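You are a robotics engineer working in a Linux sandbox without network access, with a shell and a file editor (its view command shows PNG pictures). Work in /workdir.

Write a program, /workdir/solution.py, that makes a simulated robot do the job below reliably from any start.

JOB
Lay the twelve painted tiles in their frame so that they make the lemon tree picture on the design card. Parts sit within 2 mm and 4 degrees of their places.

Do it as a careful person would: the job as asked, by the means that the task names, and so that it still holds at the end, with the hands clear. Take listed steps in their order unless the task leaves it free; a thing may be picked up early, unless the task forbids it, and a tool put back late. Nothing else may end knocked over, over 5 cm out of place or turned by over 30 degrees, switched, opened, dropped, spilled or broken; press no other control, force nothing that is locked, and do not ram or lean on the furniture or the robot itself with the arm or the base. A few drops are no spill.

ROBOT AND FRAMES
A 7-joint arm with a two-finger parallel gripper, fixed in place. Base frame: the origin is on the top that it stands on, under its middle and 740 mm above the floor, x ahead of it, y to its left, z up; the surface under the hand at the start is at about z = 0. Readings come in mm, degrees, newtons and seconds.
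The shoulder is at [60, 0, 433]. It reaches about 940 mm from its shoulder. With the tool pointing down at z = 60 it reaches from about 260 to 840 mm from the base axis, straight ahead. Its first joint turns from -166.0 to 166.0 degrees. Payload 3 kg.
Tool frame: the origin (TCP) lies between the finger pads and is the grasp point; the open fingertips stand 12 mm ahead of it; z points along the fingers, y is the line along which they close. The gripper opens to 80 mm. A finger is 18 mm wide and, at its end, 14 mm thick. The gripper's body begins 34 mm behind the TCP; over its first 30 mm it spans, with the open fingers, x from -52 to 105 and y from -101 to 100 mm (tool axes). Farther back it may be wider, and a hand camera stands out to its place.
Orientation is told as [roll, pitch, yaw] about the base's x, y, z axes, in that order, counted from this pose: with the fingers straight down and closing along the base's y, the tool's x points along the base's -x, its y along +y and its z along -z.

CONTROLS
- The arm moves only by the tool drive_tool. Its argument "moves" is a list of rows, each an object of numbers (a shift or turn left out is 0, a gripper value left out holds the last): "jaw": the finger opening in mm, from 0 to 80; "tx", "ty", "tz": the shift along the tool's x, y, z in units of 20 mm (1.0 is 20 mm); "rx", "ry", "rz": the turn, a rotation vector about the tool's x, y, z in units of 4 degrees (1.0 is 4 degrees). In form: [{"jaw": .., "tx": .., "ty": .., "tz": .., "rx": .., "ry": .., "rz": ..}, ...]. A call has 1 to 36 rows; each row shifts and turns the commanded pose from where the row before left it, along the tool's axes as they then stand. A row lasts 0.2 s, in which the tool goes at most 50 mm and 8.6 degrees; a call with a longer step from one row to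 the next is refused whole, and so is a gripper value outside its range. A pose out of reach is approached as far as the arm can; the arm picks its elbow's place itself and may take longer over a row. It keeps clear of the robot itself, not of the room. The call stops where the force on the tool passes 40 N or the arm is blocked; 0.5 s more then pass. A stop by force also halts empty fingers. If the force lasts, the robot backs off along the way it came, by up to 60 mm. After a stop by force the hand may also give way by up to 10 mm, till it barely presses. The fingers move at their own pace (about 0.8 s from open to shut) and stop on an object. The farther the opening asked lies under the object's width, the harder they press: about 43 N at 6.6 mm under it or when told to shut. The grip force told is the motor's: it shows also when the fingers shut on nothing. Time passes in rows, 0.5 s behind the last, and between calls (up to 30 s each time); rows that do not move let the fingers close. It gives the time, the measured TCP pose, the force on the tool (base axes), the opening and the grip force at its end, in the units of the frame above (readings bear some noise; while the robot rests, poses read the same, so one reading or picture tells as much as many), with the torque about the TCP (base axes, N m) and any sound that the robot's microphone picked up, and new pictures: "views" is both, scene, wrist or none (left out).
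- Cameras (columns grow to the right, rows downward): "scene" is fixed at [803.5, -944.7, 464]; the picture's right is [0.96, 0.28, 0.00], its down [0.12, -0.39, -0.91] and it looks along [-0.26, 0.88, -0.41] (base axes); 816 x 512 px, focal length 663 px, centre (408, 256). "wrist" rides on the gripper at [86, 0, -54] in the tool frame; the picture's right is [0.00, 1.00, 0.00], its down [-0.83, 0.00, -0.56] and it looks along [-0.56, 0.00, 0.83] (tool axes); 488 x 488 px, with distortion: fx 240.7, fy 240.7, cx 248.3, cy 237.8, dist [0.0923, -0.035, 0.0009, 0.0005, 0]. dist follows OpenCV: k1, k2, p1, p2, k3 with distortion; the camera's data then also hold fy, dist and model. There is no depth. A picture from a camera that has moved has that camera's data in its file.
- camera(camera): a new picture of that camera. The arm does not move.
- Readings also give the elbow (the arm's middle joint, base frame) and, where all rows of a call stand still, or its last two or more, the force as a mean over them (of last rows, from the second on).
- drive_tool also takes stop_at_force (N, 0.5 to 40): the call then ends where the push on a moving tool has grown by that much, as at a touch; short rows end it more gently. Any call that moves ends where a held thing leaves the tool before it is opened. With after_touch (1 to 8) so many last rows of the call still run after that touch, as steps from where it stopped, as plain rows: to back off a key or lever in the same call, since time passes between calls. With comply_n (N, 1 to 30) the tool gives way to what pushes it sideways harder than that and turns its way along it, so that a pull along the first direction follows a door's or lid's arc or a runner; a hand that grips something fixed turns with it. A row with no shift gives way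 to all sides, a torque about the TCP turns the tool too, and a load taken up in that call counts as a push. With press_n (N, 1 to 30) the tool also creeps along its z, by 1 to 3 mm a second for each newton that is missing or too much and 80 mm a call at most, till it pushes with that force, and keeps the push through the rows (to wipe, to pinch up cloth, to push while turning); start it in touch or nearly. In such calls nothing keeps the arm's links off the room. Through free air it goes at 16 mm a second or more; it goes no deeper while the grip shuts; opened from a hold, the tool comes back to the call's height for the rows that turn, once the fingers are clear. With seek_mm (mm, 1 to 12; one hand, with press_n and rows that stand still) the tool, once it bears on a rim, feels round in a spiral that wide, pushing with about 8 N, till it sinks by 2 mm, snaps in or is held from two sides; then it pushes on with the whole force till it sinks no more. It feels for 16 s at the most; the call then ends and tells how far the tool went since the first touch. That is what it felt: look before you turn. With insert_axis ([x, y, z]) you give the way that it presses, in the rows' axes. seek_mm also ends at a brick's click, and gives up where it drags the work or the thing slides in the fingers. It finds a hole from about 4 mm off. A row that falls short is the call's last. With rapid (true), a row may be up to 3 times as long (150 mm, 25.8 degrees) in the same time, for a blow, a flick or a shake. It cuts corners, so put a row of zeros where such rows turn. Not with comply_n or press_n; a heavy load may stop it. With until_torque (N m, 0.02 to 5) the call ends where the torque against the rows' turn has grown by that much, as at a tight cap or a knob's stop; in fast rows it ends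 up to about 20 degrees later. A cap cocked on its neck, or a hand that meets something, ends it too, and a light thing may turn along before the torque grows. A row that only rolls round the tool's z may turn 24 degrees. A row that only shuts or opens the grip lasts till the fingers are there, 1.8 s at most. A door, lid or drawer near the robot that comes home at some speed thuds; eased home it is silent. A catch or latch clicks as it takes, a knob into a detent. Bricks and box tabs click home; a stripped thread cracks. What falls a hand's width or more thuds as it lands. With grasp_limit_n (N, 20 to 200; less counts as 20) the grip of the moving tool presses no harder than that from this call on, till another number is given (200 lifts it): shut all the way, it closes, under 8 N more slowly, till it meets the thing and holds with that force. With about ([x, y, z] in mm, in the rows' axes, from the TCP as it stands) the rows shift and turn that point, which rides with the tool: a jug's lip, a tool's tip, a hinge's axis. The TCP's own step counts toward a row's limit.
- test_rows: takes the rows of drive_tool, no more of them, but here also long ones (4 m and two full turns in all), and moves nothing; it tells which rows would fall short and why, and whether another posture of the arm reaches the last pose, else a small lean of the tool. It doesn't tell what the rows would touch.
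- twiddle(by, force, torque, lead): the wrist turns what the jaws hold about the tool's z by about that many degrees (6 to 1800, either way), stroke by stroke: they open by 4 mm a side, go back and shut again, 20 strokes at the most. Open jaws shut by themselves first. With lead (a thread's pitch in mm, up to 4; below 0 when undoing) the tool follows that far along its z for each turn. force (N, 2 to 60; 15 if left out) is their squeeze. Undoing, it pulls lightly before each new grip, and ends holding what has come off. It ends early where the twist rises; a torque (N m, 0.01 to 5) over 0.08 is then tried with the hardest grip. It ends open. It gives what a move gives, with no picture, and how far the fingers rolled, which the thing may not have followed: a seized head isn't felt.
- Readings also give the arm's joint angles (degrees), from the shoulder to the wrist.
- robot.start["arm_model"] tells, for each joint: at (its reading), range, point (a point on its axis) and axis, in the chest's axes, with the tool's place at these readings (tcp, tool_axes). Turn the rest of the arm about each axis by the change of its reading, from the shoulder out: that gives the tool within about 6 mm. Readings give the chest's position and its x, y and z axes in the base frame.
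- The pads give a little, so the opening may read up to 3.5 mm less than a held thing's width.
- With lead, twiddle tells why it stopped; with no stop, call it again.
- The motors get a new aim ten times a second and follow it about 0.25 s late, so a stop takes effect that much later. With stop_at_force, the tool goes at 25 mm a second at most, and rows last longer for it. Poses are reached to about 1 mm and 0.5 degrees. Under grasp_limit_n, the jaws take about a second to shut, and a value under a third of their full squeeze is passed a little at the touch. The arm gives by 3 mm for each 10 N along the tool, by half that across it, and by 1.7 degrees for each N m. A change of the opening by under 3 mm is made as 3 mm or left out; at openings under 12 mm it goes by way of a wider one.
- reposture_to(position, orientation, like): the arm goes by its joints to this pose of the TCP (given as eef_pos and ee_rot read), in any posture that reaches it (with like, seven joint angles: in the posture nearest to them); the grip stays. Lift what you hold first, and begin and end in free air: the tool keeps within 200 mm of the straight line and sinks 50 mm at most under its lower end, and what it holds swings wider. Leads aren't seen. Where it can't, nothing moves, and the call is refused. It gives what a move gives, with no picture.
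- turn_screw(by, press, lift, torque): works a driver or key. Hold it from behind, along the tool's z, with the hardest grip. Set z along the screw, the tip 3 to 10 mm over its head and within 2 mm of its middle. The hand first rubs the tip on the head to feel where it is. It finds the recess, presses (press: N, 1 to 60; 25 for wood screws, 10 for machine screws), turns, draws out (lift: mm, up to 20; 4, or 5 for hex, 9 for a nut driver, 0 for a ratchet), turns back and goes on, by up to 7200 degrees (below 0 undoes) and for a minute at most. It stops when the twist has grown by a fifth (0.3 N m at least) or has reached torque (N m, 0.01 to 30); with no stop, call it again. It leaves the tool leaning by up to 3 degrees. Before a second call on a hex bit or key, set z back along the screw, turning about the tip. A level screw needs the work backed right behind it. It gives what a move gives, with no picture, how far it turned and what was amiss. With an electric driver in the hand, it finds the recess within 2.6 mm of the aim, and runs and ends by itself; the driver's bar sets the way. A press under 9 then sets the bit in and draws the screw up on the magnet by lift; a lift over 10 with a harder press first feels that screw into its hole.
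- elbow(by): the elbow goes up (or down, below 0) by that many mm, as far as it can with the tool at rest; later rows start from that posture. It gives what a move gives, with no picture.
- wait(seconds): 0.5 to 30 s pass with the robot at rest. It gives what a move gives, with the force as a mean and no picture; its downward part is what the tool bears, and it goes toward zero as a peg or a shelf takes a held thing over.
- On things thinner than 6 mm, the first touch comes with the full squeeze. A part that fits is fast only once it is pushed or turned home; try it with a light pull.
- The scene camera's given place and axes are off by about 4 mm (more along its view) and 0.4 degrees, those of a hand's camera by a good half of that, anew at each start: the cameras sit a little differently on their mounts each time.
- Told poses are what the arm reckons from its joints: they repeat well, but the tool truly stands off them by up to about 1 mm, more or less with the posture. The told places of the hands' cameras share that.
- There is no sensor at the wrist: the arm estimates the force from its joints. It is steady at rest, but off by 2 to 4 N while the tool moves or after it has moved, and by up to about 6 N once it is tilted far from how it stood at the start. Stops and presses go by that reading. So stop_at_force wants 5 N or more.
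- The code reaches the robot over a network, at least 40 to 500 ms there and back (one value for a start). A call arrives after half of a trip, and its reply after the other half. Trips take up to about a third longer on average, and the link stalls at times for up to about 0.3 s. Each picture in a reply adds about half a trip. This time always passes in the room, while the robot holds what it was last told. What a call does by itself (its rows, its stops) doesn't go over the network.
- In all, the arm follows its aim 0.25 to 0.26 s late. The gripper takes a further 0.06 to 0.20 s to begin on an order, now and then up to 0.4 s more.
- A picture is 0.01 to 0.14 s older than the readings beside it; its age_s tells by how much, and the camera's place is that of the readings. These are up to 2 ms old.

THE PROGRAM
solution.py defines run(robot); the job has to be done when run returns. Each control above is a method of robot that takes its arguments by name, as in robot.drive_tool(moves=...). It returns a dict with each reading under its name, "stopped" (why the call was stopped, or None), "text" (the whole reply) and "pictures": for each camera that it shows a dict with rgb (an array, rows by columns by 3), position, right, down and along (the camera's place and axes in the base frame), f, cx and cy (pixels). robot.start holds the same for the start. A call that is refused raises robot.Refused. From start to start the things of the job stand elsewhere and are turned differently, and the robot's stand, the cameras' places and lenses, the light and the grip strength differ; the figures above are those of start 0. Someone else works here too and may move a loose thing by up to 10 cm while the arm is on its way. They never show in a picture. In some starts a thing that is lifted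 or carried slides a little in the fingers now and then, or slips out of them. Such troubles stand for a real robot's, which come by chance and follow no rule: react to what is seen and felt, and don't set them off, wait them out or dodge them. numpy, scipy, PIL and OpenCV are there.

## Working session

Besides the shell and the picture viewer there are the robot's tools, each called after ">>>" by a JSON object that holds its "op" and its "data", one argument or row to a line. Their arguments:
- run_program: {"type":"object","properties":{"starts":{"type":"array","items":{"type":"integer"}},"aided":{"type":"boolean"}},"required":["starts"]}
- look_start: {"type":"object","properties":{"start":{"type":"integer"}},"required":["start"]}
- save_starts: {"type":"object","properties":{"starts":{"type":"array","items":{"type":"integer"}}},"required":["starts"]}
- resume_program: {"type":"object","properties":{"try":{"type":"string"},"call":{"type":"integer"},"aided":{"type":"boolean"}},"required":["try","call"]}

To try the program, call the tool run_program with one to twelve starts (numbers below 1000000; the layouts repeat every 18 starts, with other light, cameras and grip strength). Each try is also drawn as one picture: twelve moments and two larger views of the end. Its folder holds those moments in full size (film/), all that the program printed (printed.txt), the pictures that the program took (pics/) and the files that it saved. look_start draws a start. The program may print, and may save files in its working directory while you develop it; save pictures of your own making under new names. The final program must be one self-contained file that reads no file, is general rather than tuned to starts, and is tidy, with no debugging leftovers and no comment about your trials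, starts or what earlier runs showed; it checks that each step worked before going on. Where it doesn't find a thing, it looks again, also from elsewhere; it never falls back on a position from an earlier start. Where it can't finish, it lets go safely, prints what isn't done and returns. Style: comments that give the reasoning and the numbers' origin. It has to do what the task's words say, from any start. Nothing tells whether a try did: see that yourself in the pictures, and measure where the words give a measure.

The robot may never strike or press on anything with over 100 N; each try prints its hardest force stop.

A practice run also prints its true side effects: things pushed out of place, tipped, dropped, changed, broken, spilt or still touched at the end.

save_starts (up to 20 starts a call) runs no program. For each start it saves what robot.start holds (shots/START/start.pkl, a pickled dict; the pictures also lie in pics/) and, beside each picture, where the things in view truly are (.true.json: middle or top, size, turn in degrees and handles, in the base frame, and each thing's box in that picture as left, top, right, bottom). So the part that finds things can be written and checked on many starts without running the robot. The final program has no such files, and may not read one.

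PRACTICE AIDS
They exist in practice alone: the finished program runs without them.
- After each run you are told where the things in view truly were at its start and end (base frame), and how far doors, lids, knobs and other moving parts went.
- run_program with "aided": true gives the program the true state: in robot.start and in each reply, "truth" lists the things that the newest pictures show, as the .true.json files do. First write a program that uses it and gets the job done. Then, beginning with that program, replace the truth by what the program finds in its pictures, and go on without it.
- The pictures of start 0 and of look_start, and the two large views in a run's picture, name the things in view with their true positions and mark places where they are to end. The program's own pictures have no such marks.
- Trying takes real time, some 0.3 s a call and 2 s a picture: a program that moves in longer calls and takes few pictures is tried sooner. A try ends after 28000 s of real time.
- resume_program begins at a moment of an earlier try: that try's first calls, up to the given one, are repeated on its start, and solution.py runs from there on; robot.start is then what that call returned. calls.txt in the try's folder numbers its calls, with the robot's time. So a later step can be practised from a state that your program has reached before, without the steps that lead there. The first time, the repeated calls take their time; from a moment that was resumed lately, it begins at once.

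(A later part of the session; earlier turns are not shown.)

```bash
cd /workdir && cat src/e_job.py
```

```text
# ---------------------------------------------------------------------------------------------
# The job
# ---------------------------------------------------------------------------------------------

PATIENCE = 8        # how often one way of handling one tile is tried


class Trouble(Exception):
    """A step did not go as planned, so what is known of the table may be out of date."""


def named(cell):
    return "a tile that lies on its face" if cell == FACE_DOWN else f"tile {cell + 1}"


class Job:
    def __init__(self, robot):
        self.arm = Arm(robot)
        self.table = Table(self.arm.pose)
        self.scene = View(robot.start["pictures"]["scene"])
        self.card_in_scene = None
        self.calibrated = False
        self.held = None        # (cell, the tile's pose in the hand's axes)
        self.attempts = collections.Counter()
        self.knocks = 0         # how often the empty hand was stopped on its way

    # Moving and looking

    def go(self, goal, jaw=None, then=()):
        """Bring the hand to goal round the obstacles, if it can then go on through the poses then.

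        If it cannot, nothing moves and the answer is False.
        """
        goal = unwound(goal)
        points = hand_points(max(self.arm.jaw, jaw or 0.0), self.held and self.held[1])
        route = find_route(self.arm.aim, goal, points, self.table.solids(self.held and self.held[0]))
        if route is None or not self.arm.can_follow(route + [unwound(pose) for pose in then]):
            return False
        if not self.arm.move(route, 30.0 if self.held else 45.0, jaw):
            self.knocks += not self.held
            raise Trouble("a move was stopped")
        return True

    def seen_past(self, view, but=None):
        """The view without what the fingers, the stand's plate, the card, held and fallen tiles hide."""
        table = self.table
        hulls = [PLATE.corners] + [tile_hull(table.loose[cell]) for cell in table.astray() if cell != but]
        if view.hand is not None:
            hulls += finger_hulls(view.hand, view.jaw)
            hulls += [tile_hull(compose(view.hand, self.held[1]))] if self.held else []
        return view.without(hulls + ([] if table.card is None else [card_hull(table.card)]))

    def look_at(self, target, distance, direction=-UP, yaw=None):
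        """A picture of the target from the best place within reach, or None if there is none."""
        poses, flaws = viewpoints(target[:3], distance, direction)
        good = possible(poses, hand_points(80.0), self.table.solids(), 15.0)
        costs = flaws + [0.3 * effort(self.arm.aim, pose) if yaw is None else 4.0 * abs(pose[5] - yaw)
                         for pose in poses]
        cameras = poses[:, :3] + axes(poses) @ CAMERA
        sight_lines = np.linspace(cameras, target[:3], 12, axis=1)[:, :-2]
        good &= room(sight_lines, STAND if self.table.card is None else self.table.tall_solids()) > 5.0
        if any(self.go(pose, 80.0) for pose in poses[good][np.argsort(costs[good])][:12]):
            return self.arm.look()
        return None

    def straighten(self):
        """Set the arm straight if it has wound itself up.

        It shares each turn of the hand between joints 5 and 7, so joint 5 swings by up to
        70 degrees. With time, that joint creeps further, and joint 3 takes the elbow sideways.
        """
        arm, table, now = self.arm, self.table, bearing(self.arm.pose)
        creep = arm.joints[4] - 0.43 * (now - arm.pose[5] + 45.0)
        if abs(creep) < 45.0 and abs(arm.joints[2]) < 35.0:
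            return
        # Reposturing takes no heed of the room, so it is done away from the walls and over the card's
        # height. A forearm that has flipped over cannot get so high, and keeps far from the card instead.
        places = unwound([level(*(SHOULDER + reach * heading(now + turn))[:2], height, arm.pose[5] + turn)
                          for reach, height in ((450, CARD_HEIGHT + 110), (350, 240), (300, 240), (280, 200))
                          for turn in sorted(range(-90, 91, 15), key=abs)])
        places = places[(clearance(places, HAND, [table.walls()]) > 60.0)
                        & ((places[:, 2] > CARD_HEIGHT) | (card_solid(table.card).distance(places[:, :3]) > 250.0))]
        if any(map(self.go, places)):
            arm.unwind()
            if self.go(level(*places[0, :3], bearing(places[0]) + 45.0)):
                arm.unwind()

    # Finding the things

    def read_card(self):
        """Find the card and read the twelve faces off it from close by."""
        table = self.table
        table.card = self.card_in_scene = find_card(self.scene)
        if table.card is None:
            self.search_card()
        for distance, down in ((300.0, 1.4), (350.0, 1.4), (420.0, 0.8)):
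            view = self.look_at(table.card, distance, unit(heading(table.card[5] + 90.0) - down * UP))
            view = view and view.without(finger_hulls(view.hand, view.jaw))
            card = view and find_card(view)
            if card is not None:
                card, share = fit_card(view, card, (30, 30, 30, 3, 3, 10))
                faces, seen = read_design(view, card)
                table.card = card_pose(*card[:2], card[5])
                if share > 0.6 and seen > 0.98:
                    table.faces = faces
                    table.note_ground(card[None])
                    return
        self.scene = self.arm.look_over()
        raise Trouble("the card could not be read")

    def search_card(self):
        """Look round from above the card's height, with both cameras. The hand starts over the work."""
        arm, table = self.arm, self.table
        if arm.pose[2] < CARD_HEIGHT + 75.0:
            arm.move([raised(arm.aim, CARD_HEIGHT + 75.0 - arm.pose[2])], 10.0, stop_at_force=8.0)
        out = bearing(table.start)
        for nearer, turn in itertools.product((0.0, 100.0), range(-120, 181, 60)):
            if self.go(level(*(table.start[:3] - nearer * heading(out))[:2], CARD_HEIGHT + 110.0, out + turn), 80.0):
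                self.scene = arm.look_over()
                self.card_in_scene = find_card(self.scene)
                table.card = find_card(arm.look()) if self.card_in_scene is None else self.card_in_scene
                if table.card is not None:
                    return
        raise Trouble("no card was found")

    def watch_card(self):
        """The card is the one tall thing in the arm's way, so follow it if someone has moved it."""
        self.scene = self.arm.look_over()
        before = self.card_in_scene
        if before is not None and fit_card(self.scene, before, (1, 1, 1, 0, 0, 0.3))[1] > 0.4:
            return
        now = find_card(self.scene)
        if now is not None and (before is None or apart(now, before) > 20.0):
            if before is not None:
                self.table.card = self.table.card + (now - before) * (1, 1, 0, 0, 0, 1)
            self.card_in_scene = now

    def find_frame(self, view):
        """Measure the frame where it was, or else wherever the picture shows it."""
        table = self.table
        frame = None if table.frame is None else measure_frame(view, table.frame, table.laid_faces())
        if frame is None:
            guess, score = spot_frame(view, view.middle_on_table(), 900.0, table.laid)
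            if score > 0.2:
                frame = measure_frame(view, self.upright(guess), table.laid_faces())
        if frame is not None:
            table.frame = frame
            table.note_ground(frame_solid(frame).corners)
        return frame is not None

    def upright(self, frame):
        """The frame has no top or bottom. The picture is laid with its top on the card's side."""
        before = self.table.card if self.table.frame is None else self.table.frame
        return level(*frame[:3], before[5] + wrap(frame[5] - before[5], 180.0))

    def calibrate(self):
        """Find the error of the hand camera's told place, from the frame seen in three turns."""
        table = self.table
        views, frames = [], []
        yaws = bearing(table.frame) + np.array([-50.0, 45.0, 140.0])    # spread over joint 7's range
        for yaw in sorted(yaws, key=lambda yaw: abs(yaw - self.arm.pose[5])):
            view = self.look_at(table.frame, 210.0, yaw=yaw)
            view = view and self.seen_past(view)
            if view is None or not self.find_frame(view):
                raise Trouble("the frame was not where it had been")
            views.append(view)
            frames.append(table.frame)
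        edges = [lattice_edges(view, frame, CELLS, 1.2) for view, frame in zip(views, frames)]

        def misses(x):
            for view in views:
                view.place(compose(view.hand, x[6:]))
            return np.concatenate([edge.misses(x[:6]) for edge in edges])

        # The mount is said to be off by about 2 mm and 0.25 degrees. The edges are sharp to a
        # fraction of a pixel, but all edges of a view share the arm's error, hence their low weight.
        x = fit(lambda x: misses(x) / 3.0, np.r_[level(*table.frame[:2], RIB_Z, table.frame[5]), self.arm.mount],
                (10, 10, 0, 0, 0, 5, 3, 3, 3, 0.2, 0.2, 0.2), rounds=15, step=0.05)
        if np.percentile(np.abs(misses(x)), 80) > 1.5:
            raise Trouble("the views of the frame disagree")
        table.frame, self.arm.mount, self.calibrated = x[:6], x[6:], True

    def locate(self, view, cell, near):
        """Measure a tile at the pose near, or within a hand's width of it, and note it."""
        table = self.table
        view = self.seen_past(view, cell)

        def guesses():
            yield near
            spots = [spot for height in (TILE_THICK, SEATED_Z + 6.0)
                     for spot in spot_tiles(view, table.faces, [cell], [level_at(near, height)], 280.0)[cell]]
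            yield from spots
            yield from spot_leaning(view, table.faces, cell, spots + [near])

        if cell == FACE_DOWN:
            tile = find_back(view, near, 280.0)
        else:
            tile = measure_tile(view, table.faces[cell], guesses(), ANYHOW, FOUND)
            tile = measure_tile(view, table.faces[cell], [near], ANYHOW) if tile is None else tile
        if tile is not None:
            table.note_tile(cell, tile)
        return tile

    def inspect(self, cell, rough):
        """Look closely at a tile that may not be lying flat.

        From straight above it shows at any slant; squarely from one side, it is measured best.
        """
        table, arm = self.table, self.arm
        table.forget(cell)
        rough = level(*rough[:2], SEATED_Z, rough[5])
        view = self.look_at(rough, 190.0)
        tile = rough if view is None else self.locate(view, cell, rough)
        if tile is None or cell in table.loose and cell not in table.astray():
            return
        poses = unwound([level(*tile[:2], SEATED_Z + 55.0, tile[5] + turn) for turn in (0, 90, 180, 270)])
        poses = poses[possible(poses, hand_points(80.0), table.solids(), 5.0)]
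        if any(shows_face(pose, tile) and self.go(pose, 80.0)
               for pose in sorted(poses, key=lambda pose: effort(arm.aim, pose))):
            view = arm.look()
            self.find_frame(self.seen_past(view))
            self.locate(view, cell, tile)

    def search_tiles(self, view):
        """Look for the missing tiles in a picture from high up."""
        table = self.table
        clear, plane = self.seen_past(view), level_at(view.middle_on_table(), TILE_THICK)
        spots = spot_tiles(clear, table.faces, table.missing(), [plane], 900.0)
        for cell, guesses in spots.items():
            tile = measure_tile(clear, table.faces[cell], guesses, FLAT, FOUND)
            if tile is None:
                tile = measure_tile(clear, table.faces[cell], guesses[:2], ANYHOW, FOUND)
            if tile is None and len(table.missing()) <= 3:
                # The last few may have fallen. Other tiles look more like a leaning one than it does itself.
                bare = clear.without(tile_hull(other, 1.0) for other in table.known().values())
                guesses = spot_tiles(bare, table.faces, [cell], [plane], 900.0)[cell]
                tile = measure_tile(clear, table.faces[cell], spot_leaning(clear, table.faces, cell, guesses),
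                                    ANYHOW, FOUND)
            if tile is not None:
                others = [tile_solid(other) for other in table.loose.values()]
                table.loose[cell] = tile
                if cell in table.astray() or table.on_frame(tile) or room(to_base(tile, TILE_POINTS), others) < -4.0:
                    self.inspect(cell, tile)
                else:
                    table.note_ground(tile_hull(tile))
        if table.missing() and FACE_DOWN not in table.loose:
            back = find_back(clear, plane, 900.0)
            if back is not None:
                self.inspect(FACE_DOWN, back)

    def check_tiles(self, view):
        """See whether the known tiles that a picture from high up shows are still there."""
        table = self.table
        for cell, tile in table.known().items():
            clear = self.seen_past(view, cell)
            if cell != FACE_DOWN and in_sight(clear, tile) and view.coarseness(tile) < 2.4:
                now = measure_tile(clear, table.faces[cell], [tile], FLAT)
                if now is None or apart(now, tile) > 4.0:
                    if table.on_frame(tile):
                        self.inspect(cell, tile)
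                    else:
                        table.forget(cell)

    def take_stock(self, target):
        """Look the table over from high up, first at target, till frame and tiles are found."""
        table = self.table
        places = grid(1800.0, 1800.0, 30.0) + SHOULDER * (1, 1, 0)
        reach = np.linalg.norm(places[..., :2] - SHOULDER[:2], axis=-1)
        unseen = (reach > 100.0) & (reach < 900.0)
        frame_seen, hints = False, None
        table.forget(FACE_DOWN)     # it is looked for afresh
        for _ in range(14):
            self.straighten()
            view = self.look_at(level(*target[:2], 0.0, 0.0), 380.0)
            unseen &= np.linalg.norm(places - (*target[:2], 0.0), axis=-1) > 70.0
            if view is not None:
                frame_seen = self.find_frame(self.seen_past(view)) or frame_seen
                # A missing tile may be lying on a known one, so it is looked for first.
                self.search_tiles(view)
                missing = table.missing()
                self.check_tiles(view)
                if table.missing() != missing:
                    self.search_tiles(view)
                view = self.seen_past(view)
                # Only a place with a whole tile's room of picture round it counts as seen.
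                clear = cv2.erode(view.sample(places)[1].astype(np.uint8), np.ones((3, 3), np.uint8)) > 0
                unseen &= ~(clear & (np.linalg.norm(places - view.origin, axis=-1) < 520.0))
            if frame_seen and len(table.missing()) <= (FACE_DOWN in table.loose):
                break
            # Next comes the unseen place that is nearest to the frame or that the scene camera hints at.
            hints = self.scene_hints() if hints is None else hints
            middle = target if table.frame is None else table.frame
            promise = np.exp(-np.sum((places - middle[:3]) ** 2, -1) / 300.0 ** 2)
            for cell in table.missing() + ["frame"] * (not frame_seen):
                for rank, hint in enumerate(hints.get(cell, ())):
                    promise += 30.0 / 3 ** rank * np.exp(-np.sum((places - hint[:3]) ** 2, -1) / 40.0 ** 2)
            promise = blur(promise * unseen, 4.0) * unseen
            if promise.max() < 0.01:
                break
            target = places[np.unravel_index(promise.argmax(), promise.shape)]
        if not frame_seen:
            raise Trouble("the frame was not found")

    def scene_hints(self):
        """Where the scene camera seems to show the frame and the missing tiles."""
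        self.scene = self.arm.look_over()
        view = self.seen_past(self.scene)
        frame = spot_frame(view, SHOULDER + (300.0, 0.0, 0.0), 1800.0, self.table.laid)[0]
        tiles = spot_tiles(view, self.table.faces, self.table.missing(), [level_at(frame, TILE_THICK)], 1200.0)
        return {"frame": [frame], **tiles}

    # Handling the tiles

    def take(self, cell, grip):
        """From over a tile: look at it once more and grip it. False if the plan no longer fits."""
        arm, table = self.arm, self.table
        before = table.loose[cell]
        if shows_face(arm.pose, before) and self.locate(arm.look(), cell, before) is None:
            raise Trouble(f"{named(cell)} is not where it was")
        if cell in table.laid:
            return False
        change, goal = relative(before, table.loose[cell]), unwound(compose(table.loose[cell], grip))
        if apart(goal, arm.pose) > 15.0 or abs(goal[5] - arm.pose[5]) > 15.0 or abs(change[2]) > 4.0 \
                or slope(change) > 4.0 or not table.can_come_down(cell, goal):
            return False
        if not arm.move([raised(goal, TILE_THICK + 7.0)], 15.0) or arm.feel(goal, 1.0) and arm.pose[2] > goal[2] + 1.0:
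            raise Trouble(f"the fingers met something beside {named(cell)}")
        arm.set_jaw(0.0)
        if abs(arm.jaw - (TILE - 1.0)) > 2.5:   # the pads give by 1 mm
            arm.set_jaw(OPEN_JAW)               # so that nothing is lifted by a corner
            raise Trouble(f"the grip on {named(cell)} failed")
        self.held = cell, relative(raised(goal, arm.pose[2] - goal[2]), table.loose.pop(cell))
        if not arm.move([raised(goal, HOVER)], 15.0):
            raise Trouble(f"{named(cell)} did not come up")
        return True

    def let_go(self):
        """Open the fingers just enough, so that they push nothing aside, and draw up."""
        self.arm.set_jaw(TILE + 6.0)
        self.held = None
        self.arm.move([raised(self.arm.aim, HOVER)], 12.0)

    def put_in(self, cell, grip):
        """Carry the held tile to its pocket, let it in, and see whether it lies there."""
        arm, table = self.arm, self.table
        for tries in range(5):
            hover = table.hover(cell, grip)
            if hover is None or not self.go(hover):
                raise Trouble(f"the pocket of {named(cell)} is out of reach")
            view = arm.look()
            tile = measure_tile(view, table.faces[cell], [compose(view.hand, self.held[1])], ANYHOW)
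            if tile is None:
                raise Trouble(f"{named(cell)} is not in the fingers as it should be")
            held = relative(view.hand, tile)
            # Unless it has slipped, the height at which it was taken tells best where its underside is.
            if slope(held) < 2.0 and abs(held[2] - self.held[1][2]) < 2.0:
                held[2:5] = self.held[1][2], 0.0, 0.0
            self.held = cell, held
            if slope(held) > 5.0:
                raise Trouble(f"{named(cell)} has tipped in the fingers")
            before = table.frame
            if not self.find_frame(self.seen_past(view)) \
                    and not (self.go(raised(hover, 90.0)) and self.find_frame(self.seen_past(arm.look()))):
                raise Trouble("the frame is not where it was")
            if apart(before, table.frame) > 10.0 or abs(before[5] - table.frame[5]) > 4.0:
                continue
            seat = table.seat(cell)
            goal = unwound(compose(level(*seat[:2], SEATED_Z, seat[5]), inverse(held)))
            if not arm.move([raised(goal, SAFE_Z - FLOOR_Z)], 15.0):
                raise Trouble("a move was stopped")
            arm.feel(raised(goal, -2.0), 9.0, 1.5)
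            # Its underside has to be under the ribs' tops, which the arm tells to about 1 mm. If it
            # stops about there again, it is let go: the pocket's bevel leads it in, or a nudge will.
            if FLOOR_Z + arm.pose[2] - goal[2] < RIB_Z - 0.3 + tries:
                break
            arm.move([raised(arm.aim, 20.0)], 10.0)
        else:
            raise Trouble(f"{named(cell)} does not go into its pocket")
        self.let_go()
        if self.locate(arm.look(), cell, seat) is None:
            raise Trouble(f"{named(cell)} is not in its pocket")

    def put_down(self, goal):
        """Let the held tile down till it touches, about at the pose goal. False if that is out of reach."""
        cell, held = self.held
        if not self.go(raised(goal, HOVER), then=[goal]):
            return False
        if not self.arm.move([raised(goal, SAFE_Z)], 15.0):
            raise Trouble("a move was stopped")
        self.arm.feel(raised(goal, -4.0), 12.0)
        self.table.loose[cell] = level(*to_base(goal, tile_hull(held)).mean(0)[:2], TILE_THICK, goal[5] + held[5])
        self.let_go()
        return True

    def slide(self, cell, touch, shift):
        """From over a tile: press on it with the shut fingers and draw it along."""
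        arm, table = self.arm, self.table
        tile = table.loose[cell]
        # On a slope, a corner of the fingertips touches first, 17 mm from their middle.
        play = 4.5 + 17.0 * np.tan(np.radians(slope(tile)))
        if not arm.feel(raised(touch, -6.0), 6.0 + play) or abs(arm.pose[2] - touch[2]) > play:
            raise Trouble(f"the fingers did not come down on {named(cell)}")
        arm.wipe(shift)
        table.loose[cell] = shifted(tile, (arm.pose - touch)[:3] * (1, 1, 0))

    # Choosing what to do

    def lay_one(self):
        """Lay that tile which is quickest and safest to lay. False if none can be."""
        table = self.table
        plans = []
        for cell in set(table.loose) - {FACE_DOWN, *table.astray()}:
            for grip in table.ways_to_lay(cell, table.loose[cell]):
                pick, tried = unwound(compose(table.loose[cell], grip)), self.attempts[cell, grip[5]]
                cost = effort(self.arm.aim, pick) + effort(pick, table.hover(cell, grip))
                # A deeper grip is worth a detour, and so is one that has not failed before.
                if tried < PATIENCE:
                    plans.append((cost + 80.0 * grip[2] + 150.0 * tried, cell, grip, pick))
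        for _, cell, grip, pick in sorted(plans, key=lambda plan: plan[0]):
            if self.go(raised(pick, HOVER), OPEN_JAW, then=[pick]):
                self.attempts[cell, grip[5]] += 1
                if self.take(cell, grip):
                    self.put_in(cell, grip)
                return True
        return False

    def nudge_one(self, shifts):
        """Draw a tile down off the rib, the rim or the tile that it leans on. False if there is none."""
        table = self.table
        for cell in [cell for cell in table.astray() if self.attempts[cell, shifts] < 3]:
            ways = ((touch, shift) for shift in shifts(cell)
                    for touch in table.touches(cell, table.loose[cell], shift))
            for touch, shift in itertools.islice(ways, 40):
                if self.go(raised(touch, HOVER), 0.0, then=[touch, shifted(touch, shift)]):
                    self.attempts[cell, shifts] += 1
                    self.slide(cell, touch, shift)
                    self.inspect(cell, table.loose[cell])
                    return True
        return False

    def slide_one(self, stages, aside=0.0):
        """Draw a tile that cannot be taken where it lies to a better place. False if none can be."""
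        table = self.table
        for cell in sorted(table.loose, key=lambda cell: apart(table.loose[cell], table.frame)):
            if cell in table.astray() or self.attempts[cell, "slide"] >= PATIENCE:
                continue
            for touch, shift in itertools.islice(table.slides(cell, table.loose[cell], stages, aside), 40):
                if self.go(raised(touch, HOVER), 0.0, then=[touch, shifted(touch, shift)]):
                    self.attempts[cell, "slide"] += 1
                    self.slide(cell, touch, shift)
                    return True
        return False

    def shift_one(self, cells):
        """Set a tile down elsewhere, if it cannot be laid from where it is. False if none can be."""
        table = self.table
        for cell in [cell for cell in cells if self.attempts[cell, "shift"] < PATIENCE]:
            for hold, spot in itertools.islice(table.stopovers(cell), 12):
                pick = compose(table.loose[cell], hold)
                if self.go(raised(pick, HOVER), OPEN_JAW, then=[pick]):
                    self.attempts[cell, "shift"] += 1
                    if self.take(cell, hold) and not self.put_down(setting_down(spot, self.held[1])):
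                        raise Trouble(f"{named(cell)} could not be set down")
                    return True
        return False

    def turn_one(self):
        """Turn over the tile that lies on its face. False if there is none or it cannot be."""
        table = self.table
        if FACE_DOWN not in set(table.loose) - set(table.astray()) or self.attempts[FACE_DOWN, "turn"] >= PATIENCE:
            return False
        tile = table.loose[FACE_DOWN]
        poses = table.turnover(tile)
        if poses is None or not self.go(raised(poses[0], HOVER), OPEN_JAW, then=[poses[0]]):
            return False
        self.attempts[FACE_DOWN, "turn"] += 1
        if self.take(FACE_DOWN, relative(tile, poses[0])):
            with contextlib.suppress(Trouble):  # if it slips out on the way down, it lands on its edge too
                self.put_down(poses[1])
            self.recover()
            self.straighten()
            if self.go(raised(poses[2], HOVER), 0.0):
                self.arm.move([*poses[2:], raised(poses[3], HOVER)], 8.0)
            self.take_stock(tile)
        return True

    def step(self):
        """Do the next thing that brings the picture on. False if there is nothing more to do."""
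        table = self.table
        self.straighten()
        # A fallen tile comes first, for it is in the way of the others.
        return (self.nudge_one(table.nudges) or self.shift_one(table.astray()) or self.nudge_one(table.drags)
                or self.lay_one() or self.turn_one() or self.slide_one(1) or self.shift_one(list(table.loose))
                or self.slide_one(2) or self.slide_one(1, 25.0) or self.slide_one(1, -25.0))

    def recover(self):
        """Leave the hand empty and clear of the table, whatever has happened."""
        arm, table = self.arm, self.table
        if self.held:
            arm.set_jaw(0.0)
        if arm.pose[2] < TIP + HOVER:
            arm.move([raised(arm.aim, TIP + HOVER + 5.0 - arm.pose[2])], 12.0)
        if not self.held:
            return
        cell, held = self.held
        tile = compose(arm.pose, held)
        if arm.jaw < TILE - 8.0:
            print(f"The fingers have lost {named(cell)}.")
            self.held = None
            self.inspect(cell, tile)
        elif not any(table.can_come_down(cell, goal, 3.0) and self.put_down(goal)
                     for goal in (setting_down(spot, held) for spot in table.free_spots(cell, tile))):
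            arm.feel(raised(arm.aim, TIP - arm.pose[2]))    # there is no better place than under the hand
            self.let_go()

    def withdraw(self):
        """End with the hand empty and well above the work."""
        with contextlib.suppress(Trouble, self.arm.robot.Refused):
            self.recover()
            for height in (250.0, 200.0, 150.0):
                if self.arm.pose[2] > height or self.go(raised(self.arm.aim, height - self.arm.aim[2])):
                    break

    def prepare(self):
        """Read the card, find the frame and calibrate the camera, as far as that is still to do."""
        table = self.table
        if table.faces is None:
            self.read_card()
        if table.frame is None:
            guess = spot_frame(self.seen_past(self.scene), SHOULDER + (300.0, 0.0, 0.0), 1800.0)[0]
            self.take_stock(guess)
        if not self.calibrated:
            self.calibrate()

    def work(self):
        """Lay tiles until a last look from above shows them all, or nothing more can be done."""
        table = self.table
        doubt = None    # where things may have changed since they were last seen
        for _ in range(40):
            try:
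                self.recover()
                if doubt is not None and table.frame is not None:
                    self.watch_card()
                    self.take_stock(doubt)
                self.prepare()
                while self.step():
                    self.watch_card()
                self.take_stock(table.frame)
                if len(table.laid) == len(CELLS) or not self.step():
                    return
                doubt = table.frame
            except (Trouble, self.arm.robot.Refused) as trouble:
                print(f"Looking again: {trouble}.")
                doubt = self.arm.pose
                if self.knocks >= 3:    # something unseen is in the way
                    return


def run(robot):
    job = Job(robot)
    job.work()
    job.withdraw()
    left = [cell + 1 for cell in CELLS if cell not in job.table.laid]
    print(f"Not done: tiles {left} (counted row by row) are not in their places." if left
          else "Done: all twelve tiles lie in the frame as on the card.")
```

```bash
cd /workdir && cat src/a_head.py src/d_plan.py
```

```text
"""Lay twelve painted tiles in their frame as the design card shows them.

The picture is read off the card with the hand camera and cut into twelve cells. The cells
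tell which tile is which and which way up it lies. A tile is taken by the top few millimetres
of its sides, so that it is already in its pocket when the fingertips come level with its
neighbours. One picture over the pocket measures both the held tile and the frame, so the
camera's and the arm's errors cancel. Each tile is looked at again once it is let go.

Lengths are in mm, angles in degrees. A pose is [x, y, z, roll, pitch, yaw] in the base frame.
The hand's own axes have z up when the fingers point down; its camera is then on the -x side.
"""
import collections
import contextlib
import copy
import itertools

import cv2
import numpy as np
from scipy.spatial.transform import Rotation

# Tiles, measured in hand camera pictures. Their pose is that of the middle of the painted face.
TILE = 54.0
TILE_THICK = 12.7           # they differ a little, from 12.0 to 13.4

# The frame. Its pose is that of the middle of the lattice's top. The widths come from
# hand camera pictures, the heights from touching floor, ribs and rim with a fingertip.
COLUMNS, ROWS = 4, 3
PITCH = 58.0
POCKET = 55.5               # so a tile has 0.75 mm of play to each side
LINING = (238.0, 180.0)     # the grey lattice, out to the wooden rim
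FRAME = (266.0, 208.0)
FLOOR_Z, RIB_Z, RIM_Z = 12.0, 18.0, 20.0
SEATED_Z = FLOOR_Z + TILE_THICK
CELLS = range(COLUMNS * ROWS)   # numbered row by row from the picture's top left
FACE_DOWN = -1                  # stands for the cell of a tile that has fallen on its face

# The card, measured in hand camera pictures. Its pose is that of the middle of its picture.
CARD_LEAN = 60.0
CARD_MIDDLE_Z = 126.5
CARD_CELL = 82.8
CARD_BORDER = 9.4           # width of the picture's blue border
CARD_WIDTH, CARD_DEPTH, CARD_HEIGHT = 360.0, 193.0, 265.0

# The hand, from the robot's description.
TIP = 12.0                  # fingertips under the TCP
CAMERA = np.array([-86.0, 0.0, 54.0])
CAMERA_LEAN = 34.0          # with the hand pitched by this the camera looks straight down
TOOL_AXES = np.diag([-1.0, 1.0, -1.0])      # the tool's axes in the hand's
SHOULDER = np.array([60.0, 0.0, 433.0])
UP = np.array([0.0, 0.0, 1.0])


# ---------------------------------------------------------------------------------------------
# Poses and fitting
# ---------------------------------------------------------------------------------------------

def level(x, y, z, yaw):
    return np.array([x, y, z, 0.0, 0.0, yaw])


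def level_at(point, height):
    return level(point[0], point[1], height, 0.0)


def axes(pose):
    """The axes of one pose or of many, as matrix columns."""
    return Rotation.from_euler("xyz", np.asarray(pose, float)[..., 3:], degrees=True).as_matrix()


def to_base(pose, points):
    return np.asarray(points, float) @ axes(pose).T + pose[:3]


def to_local(pose, points):
    return (np.asarray(points, float) - pose[:3]) @ axes(pose)


def wrap(angle, period=360.0):
    return (angle + period / 2) % period - period / 2


def pose_of(position, matrix, yaw_near=0.0):
    angles = Rotation.from_matrix(matrix).as_euler("xyz", degrees=True)
    angles[..., 2] = yaw_near + wrap(angles[..., 2] - yaw_near)
    return np.concatenate([position, angles], -1)


def spin(vector):
    return Rotation.from_rotvec(vector, degrees=True)


def leaning(position, lean, yaw):
    """Poses that are turned by yaw and then leant by a rotation vector in the base's axes."""
    return pose_of(position, (spin(lean) * spin(np.multiply.outer(yaw, UP))).as_matrix(), yaw)


def compose(outer, inner):
    """The base pose of something whose pose is given in the axes of outer."""
    return pose_of(to_base(outer, inner[:3]), axes(outer) @ axes(inner), outer[5] + inner[5])


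def relative(outer, pose):
    """A base pose told in the axes of outer."""
    return pose_of(to_local(outer, pose[:3]), axes(outer).T @ axes(pose), pose[5] - outer[5])


def inverse(pose):
    return relative(pose, np.zeros(6))


def shifted(pose, by):
    return pose + np.r_[by, 0.0, 0.0, 0.0]


def raised(pose, by):
    return shifted(pose, UP * by)


def heading(yaw):
    angle = np.radians(yaw)
    return np.stack([np.cos(angle), np.sin(angle), np.zeros_like(angle)], -1)


def bearing(point):
    """The direction in which the arm reaches for a point."""
    point = np.asarray(point)
    return np.degrees(np.arctan2(point[..., 1], point[..., 0] - SHOULDER[0]))


def apart(a, b):
    return float(np.hypot(a[0] - b[0], a[1] - b[1]))


def slope(pose):
    return np.degrees(np.arccos(np.clip(axes(pose)[..., 2, 2], -1.0, 1.0)))


def corners(low, high):
    return np.array(list(itertools.product(*zip(low, high))), float)


def grid(width, height, step):
    """Points of a centred rectangle in the xy plane, laid out like the pixels of a picture."""
    nx, ny = round(width / step), round(height / step)
    x, y = np.meshgrid((np.arange(nx) - (nx - 1) / 2) * step, ((ny - 1) / 2 - np.arange(ny)) * step)
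    return np.stack([x, y, np.zeros_like(x)], -1)


def cell_middle(cell, pitch=PITCH):
    row, column = divmod(cell, COLUMNS)
    return np.array([column - (COLUMNS - 1) / 2, (ROWS - 1) / 2 - row, 0.0]) * pitch


def fit(residuals, start, spread, expected=None, rounds=6, step=0.2):
    """Gauss-Newton fit of residuals that are scaled to about 1, with outliers weighed down.

    Each parameter is drawn to its expected value as if that were known within its spread;
    a spread of 0 holds it where it is.
    """
    x = np.array(start, float)
    expected = x.copy() if expected is None else np.asarray(expected, float)
    spread = np.asarray(spread, float)
    free = np.flatnonzero(spread)
    pull = 1.0 / spread[free] ** 2
    for _ in range(rounds):
        error = residuals(x)
        slopes = np.stack([residuals(x + step * np.eye(len(x))[i]) - error for i in free], 1) / step
        weighed = slopes / (1.0 + (error[:, None] / 2.0) ** 2)
        change = np.linalg.solve(weighed.T @ slopes + np.diag(pull),
                                 -weighed.T @ error - pull * (x - expected)[free])
        x[free] += change
        if np.abs(change).max() < 0.02:
            break
    return x


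# ---------------------------------------------------------------------------------------------
# Planning
# ---------------------------------------------------------------------------------------------

OPEN_JAW = 64.0     # 5 mm of room to each side of a tile
HOVER = 45.0        # a held tile's height over the table: 20 mm over the tiles in the frame
SAFE_Z = 29.0       # nothing flat is as high as this; under it the hand feels its way

# The hand's poses for turning a tile over, in the axes that the tile has at first. The hand can lean
# by 45 degrees before its body or its camera nears the table. So it grips one end leaning, spins
# half round and stands the tile on the other end. Then it tips it over with the shut fingers.
TURNOVER = np.array([[25.0, 0.0, 3.8, 0.0, 45.0, 0.0], [0.0, 0.0, 39.3, 0.0, -45.0, 180.0],
                     [-42.0, 0.0, 38.0, 0.0, 0.0, 180.0], [5.0, 0.0, 38.0, 0.0, 0.0, 180.0]])


def outward_lean(points, angle):
    """The lean that points the fingers away from the arm's foot by angle, at these points.

    Leaning sideways is a last resort. Near the straight wrist, it flips the forearm over.
    """
    return np.asarray(angle, float)[..., None] * heading(bearing(points) - 90.0)


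def viewpoints(target, distance, direction):
    """Hand poses that show the target from about that distance and direction, with their flaws."""
    # The middle of what the fingers leave of the picture is 12 degrees off the camera's axis.
    sight = spin((0.0, 12.0 - CAMERA_LEAN, 0.0)).apply(-UP)
    lean, yaw, farther = np.transpose(list(itertools.product(range(-40, 41, 10), range(0, 360, 15), (1.0, 1.25))))
    places = np.tile(target, (len(yaw), 1))
    for _ in range(3):      # the lean's direction depends on the place, and the place on the lean
        frames = axes(leaning(places, outward_lean(places, lean), yaw))
        places = target - frames @ CAMERA - distance * farther[:, None] * (frames @ sight)
    off = np.degrees(np.arccos(np.clip(frames @ sight @ direction, -1.0, 1.0)))
    return unwound(pose_of(places, frames)), 0.3 * off ** 2 + 600.0 * (farther - 1.0) + 15.0 * np.abs(lean)


def shows_face(hand, tile):
    """Whether the hand's camera sees a tile's face within 60 degrees of square on."""
    return unit(to_base(hand, CAMERA) - tile[:3]) @ axes(tile)[:, 2] > 0.5


def setting_down(spot, held):
    """The upright hand's pose at which a tile, held at any slant, touches the table at spot."""
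    hand = level(0.0, 0.0, 0.0, spot[5] - held[5])
    hull = tile_hull(compose(hand, held))
    return unwound(shifted(hand, (*(spot[:2] - hull[:, :2].mean(0)), -hull[:, 2].min())))


def way_is_clear(tile, shift, solids):
    """Whether a tile that is drawn along by shift keeps 3 mm off the solids, or as far as it is now."""
    steps = np.linspace(0.0, 1.0, 2 + int(np.linalg.norm(shift) / 8.0))
    rooms = room(to_base(tile, TILE_POINTS) + steps[:, None, None] * shift, solids)
    return rooms.min() >= min(3.0, rooms[0] - 0.3)


def leans_on_table(tile):
    return slope(tile) > 8.0 and tile_hull(tile)[:, 2].min() < FLOOR_Z / 2


class Table:
    """What is known of the things on the table, and what the hand can do among them."""

    def __init__(self, start):
        self.start = start  # the hand's first pose
        self.card = None
        self.faces = None
        self.frame = None
        self.loose = {}     # the pose of each tile that has been seen and is not in its place
        self.laid = set()
        self.ground = []    # the hull of the places at which something stood, so that there is table

    def seat(self, cell):
        return seat_pose(self.frame, cell)

    def laid_faces(self):
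        return {cell: self.faces[cell] for cell in self.laid}

    def note_ground(self, points):
        self.ground = list(cv2.convexHull(np.array(self.ground + list(points[:, :2]), np.float32))[:, 0])

    def note_tile(self, cell, tile):
        """Note a tile as flat on the table, as laid, or as lying anyhow.

        With an edge on another tile, it is 6 mm higher than on the table and leans by 13 degrees.
        With an edge on a rib, it leans by 6 degrees; with two, it is 6 mm higher than in its pocket.
        """
        if tile[2] < TILE_THICK + 3.2 and slope(tile) < 8.0:
            tile = level(*tile[:2], TILE_THICK, tile[5])
            self.note_ground(tile_hull(tile))
        off = None if self.frame is None else relative(self.seat(cell), tile)
        self.forget(cell)
        if off is not None and off[2] > -6.0 and max(*np.abs(off[:2]), off[2], slope(off), abs(wrap(off[5]))) < 3.2:
            self.laid.add(cell)
        else:
            self.loose[cell] = tile

    def forget(self, cell):
        self.laid.discard(cell)
        self.loose.pop(cell, None)

    def known(self):
        return {**{cell: self.seat(cell) for cell in self.laid}, **self.loose}

    def missing(self):
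        return [cell for cell in CELLS if cell not in self.laid and cell not in self.loose]

    def astray(self):
        """The tiles that have fallen onto something, so that they lie higher or aslant."""
        return [cell for cell, tile in self.loose.items() if tile[2] != TILE_THICK]

    def tall_solids(self):
        if self.card is None:   # it may be anywhere
            return STAND + [Solid(ORIGIN, (-2000, -2000, -50), (2000, 2000, CARD_HEIGHT + 8))]
        return STAND + [card_solid(self.card)]

    def walls(self):
        foot = SHOULDER + 30.0 * heading(np.arange(0.0, 360.0, 45.0))   # leaves the elbow room to lean back
        card = [] if self.card is None else card_hull(self.card)[:, :2]
        return Walls([self.start[:2], *foot[:, :2], *card, *self.ground])

    def solids(self, but=None, frame=True):
        flat = [tile_solid(tile) for cell, tile in self.loose.items() if cell != but]
        if frame and self.frame is not None:
            flat += [frame_solid(self.frame)] + [tile_solid(self.seat(cell)) for cell in self.laid]
        return self.tall_solids() + [self.walls()] + flat

    def on_frame(self, tile):
        flat = level(*tile[:2], TILE_THICK, tile[5])
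        return self.frame is not None and room(to_base(flat, TILE_POINTS), [frame_solid(self.frame)]) < -1.0

    def grips(self, cell):
        """Poses of the hand, in the tile's axes, with which the tile can be let into its pocket.

        The joints are too narrow for a finger. So the tips end 9 mm over the tile's underside,
        which is 2 mm down in the pocket when they meet a neighbour. Without one, they end 4 mm over
        it, which does the same when they meet the rim.
        """
        for quarter in range(4):
            beside = any(abs(np.linalg.norm(gap) - PITCH) < 1.0 and abs(gap @ heading(90 * quarter)) < 1.0
                         for gap in (cell_middle(other) - cell_middle(cell) for other in self.laid))
            yield level(0.0, 0.0, TIP + (9.0 if beside else 4.0) - TILE_THICK, 90.0 * quarter)

    def holds(self, cell):
        """Poses of the upright hand, in the tile's axes, that merely get hold of it, the firmest first.

        The pads also hold a tile that lies aslant, once they reach under the top of its lower side.
        """
        tile = self.loose[cell]
        ways = itertools.product((7.0, 5.0, 3.0), (0.0, 10.0, -10.0, 18.0, -18.0), (0.0, 90.0, 180.0, 270.0))
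        for depth, along, turn in sorted(ways, key=lambda way: 0.12 * abs(way[1]) - way[0]):
            across = compose(tile, level(*along * heading(turn), turn))
            top = across[2] - abs(axes(across)[2, 1]) * TILE / 2
            middle = to_base(across, -UP * TILE_THICK / 2)
            yield relative(tile, level(*middle[:2], top - depth + TIP, across[5]))

    def can_come_down(self, cell, hand, reserve=0.5):
        """Whether the open hand can come straight down to a pose round this tile."""
        poses = [raised(hand, up) for up in (0.0, HOVER / 2, HOVER)]
        return possible(poses, hand_points(OPEN_JAW), self.solids(cell), reserve).all()

    def hover(self, cell, grip):
        """The hand's pose for measuring just before it lays a tile, or None if it cannot lay it.

        The hand stands off to the side, so that its camera sees the pocket past the tile.
        """
        place = compose(self.seat(cell), raised(grip, 4.0))
        points, solids = hand_points(OPEN_JAW, inverse(grip)), self.solids(cell, frame=False)
        for aside in (50.0, 25.0):
            hover = compose(place, level(aside, 0.0, HOVER - FLOOR_Z - 4.0, 0.0))
            if possible([place, raised(place, 20.0), hover], points, solids).all():
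                return unwound(hover)
        return None

    def ways_to_lay(self, cell, tile, reserve=0.5):
        return [grip for grip in self.grips(cell)
                if self.can_come_down(cell, compose(tile, grip), reserve) and self.hover(cell, grip) is not None]

    def turnover(self, tile):
        """The hand's poses for turning a tile over, or None. It can lean that far only outwards."""
        off = wrap(tile[5] - bearing(tile), 90.0)
        poses = unwound([compose(level(*tile[:3], bearing(tile) + off), pose) for pose in TURNOVER])
        return poses if abs(off) < 25.0 and all(self.can_come_down(FACE_DOWN, pose) for pose in poses) else None

    def suits(self, cell, spot):
        """Whether a tile could be dealt with at this spot, even if it ended some mm off."""
        return self.turnover(spot) is not None if cell == FACE_DOWN else bool(self.ways_to_lay(cell, spot, 6.0))

    def free_spots(self, cell, near):
        """Poses round near, the nearest first, at which a tile would lie free on the table."""
        ground, solids = np.array(self.ground), self.solids(cell)
        for far, angle in [(0, 0), *itertools.product((25, 50, 80, 115, 155, 200, 250, 310), range(0, 360, 15))]:
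            spot = shifted(level(*near[:2], TILE_THICK, near[5]), far * heading(angle))
            if cv2.pointPolygonTest(ground, tuple(spot[:2]), False) > 0 \
                    and room(to_base(spot, TILE_POINTS), solids) > 8.0:
                yield spot

    def touches(self, cell, tile, shift, aside=0.0):
        """Poses in which the shut fingers bear on a tile's face and can draw it along by shift.

        They bear 13 mm ahead of its middle, so that it trails and does not turn. Leaning the
        hand gains reach, both outwards and towards the stand. Leaning it aside too, by that
        angle, lets it reach round the card.
        """
        contact = to_base(tile, 13.0 * unit(shift) @ axes(tile) * (1, 1, 0))
        points, solids = hand_points(0.0), self.solids(cell)
        yaws = bearing(contact) + (np.arange(-90, 181, 15) if aside else np.array([0, 90, -90, 180, 45, -45, 135]))
        for lean in (0, 15, -15, 25, -25, 35, -35, -45):
            lean = outward_lean(contact + shift / 2, lean) + aside * heading(bearing(contact))
            poses = leaning(np.zeros((len(yaws), 3)), lean, yaws)
            # It is the lowest edge or corner of the fingertips that bears on the tile.
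            poses[:, :3] = contact - np.einsum("nij,nj->ni", axes(poses),
                                               np.sign(axes(poses)[:, 2].round(2)) * (-9.0, -14.0, -TIP))
            for stop in (0 * UP, shift, shift / 3, shift * 2 / 3, HOVER * UP, shift + HOVER * UP):
                if len(poses):
                    poses = poses[possible(shifted(poses, stop), points, solids)]
            # Joint 7 must not have to pass its end on the way.
            yield from (pose for pose in unwound(poses) if arm_shape(shifted(pose, shift)[None])[2][0] > 0)

    def slides(self, cell, tile, stages=1, aside=0.0):
        """Ways to draw a tile over the table to where it can be taken: (hand pose, shift).

        With two stages, these are the first halves of ways round a corner.
        """
        solids = self.solids(cell)
        spots = [spot for spot in self.free_spots(cell, tile) if apart(tile, spot) > 1.0]
        for spot in spots if stages == 1 else spots[::-3]:
            shift = (spot - tile)[:3] * (1, 1, 0)
            if way_is_clear(tile, shift, solids) \
                    and (self.suits(cell, spot) if stages == 1 else next(self.slides(cell, spot), None)):
                yield from ((touch, shift) for touch in self.touches(cell, tile, shift, aside))

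    def nudges(self, cell):
        """Shifts that bring a leaning tile down, into its pocket or onto the table."""
        tile = self.loose[cell]
        lean = axes(tile)[:, 2] * (1, 1, 0)     # points downhill
        off = relative(self.seat(cell), tile)
        if cell != FACE_DOWN and np.hypot(*off[:2]) < 20.0 and abs(wrap(off[5])) < 10.0:
            # It leans into the pocket, so its face has moved that way already.
            yield (self.seat(cell) - tile)[:3] * (1, 1, 0) + TILE_THICK * lean + 1.5 * unit(lean + 1e-6)
        elif leans_on_table(tile):
            for spot in self.free_spots(cell, tile):
                shift = (spot - tile)[:3] * (1, 1, 0)
                if 30.0 < apart(spot, tile) < 120.0 and unit(shift) @ unit(lean) > 0.3:
                    yield shift

    def drags(self, cell):
        """Shifts that draw a tile along the rim and off its end, for when the card is in the way downhill."""
        tile, others = self.loose[cell], self.solids(cell, frame=False)
        for far, turn in itertools.product(range(40, 330, 20), range(0, 360, 90)) if leans_on_table(tile) else ():
            shift = far * heading(self.frame[5] + turn)
            if unit(shift) @ unit(axes(tile)[:, 2] * (1, 1, 0)) > -0.3 and way_is_clear(tile, shift, others) \
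                    and not self.on_frame(shifted(tile, shift - 10.0 * unit(shift))):
                yield shift

    def stopovers(self, cell):
        """Ways to set a tile down at a spot that suits it: (hold, spot)."""
        tile = self.loose[cell]
        holds = [hold for hold in self.holds(cell) if self.can_come_down(cell, compose(tile, hold))]
        holds = sorted(holds, key=lambda hold: not shows_face(raised(compose(tile, hold), HOVER), tile))[:6]
        spots = [level(*spot[:3], tile[5] + turn) for spot in self.free_spots(cell, tile)
                 for turn in (0, 45, -45, 90, -90, 135, -135, 180) if holds]
        # A fallen tile has to get out of the way even if no spot suits it yet.
        for spot in itertools.chain((spot for spot in spots if self.suits(cell, spot)),
                                    spots if cell in self.astray() else ()):
            yield from ((hold, spot) for hold in holds
                        if self.can_come_down(cell, setting_down(spot, inverse(hold)), 3.0))
```

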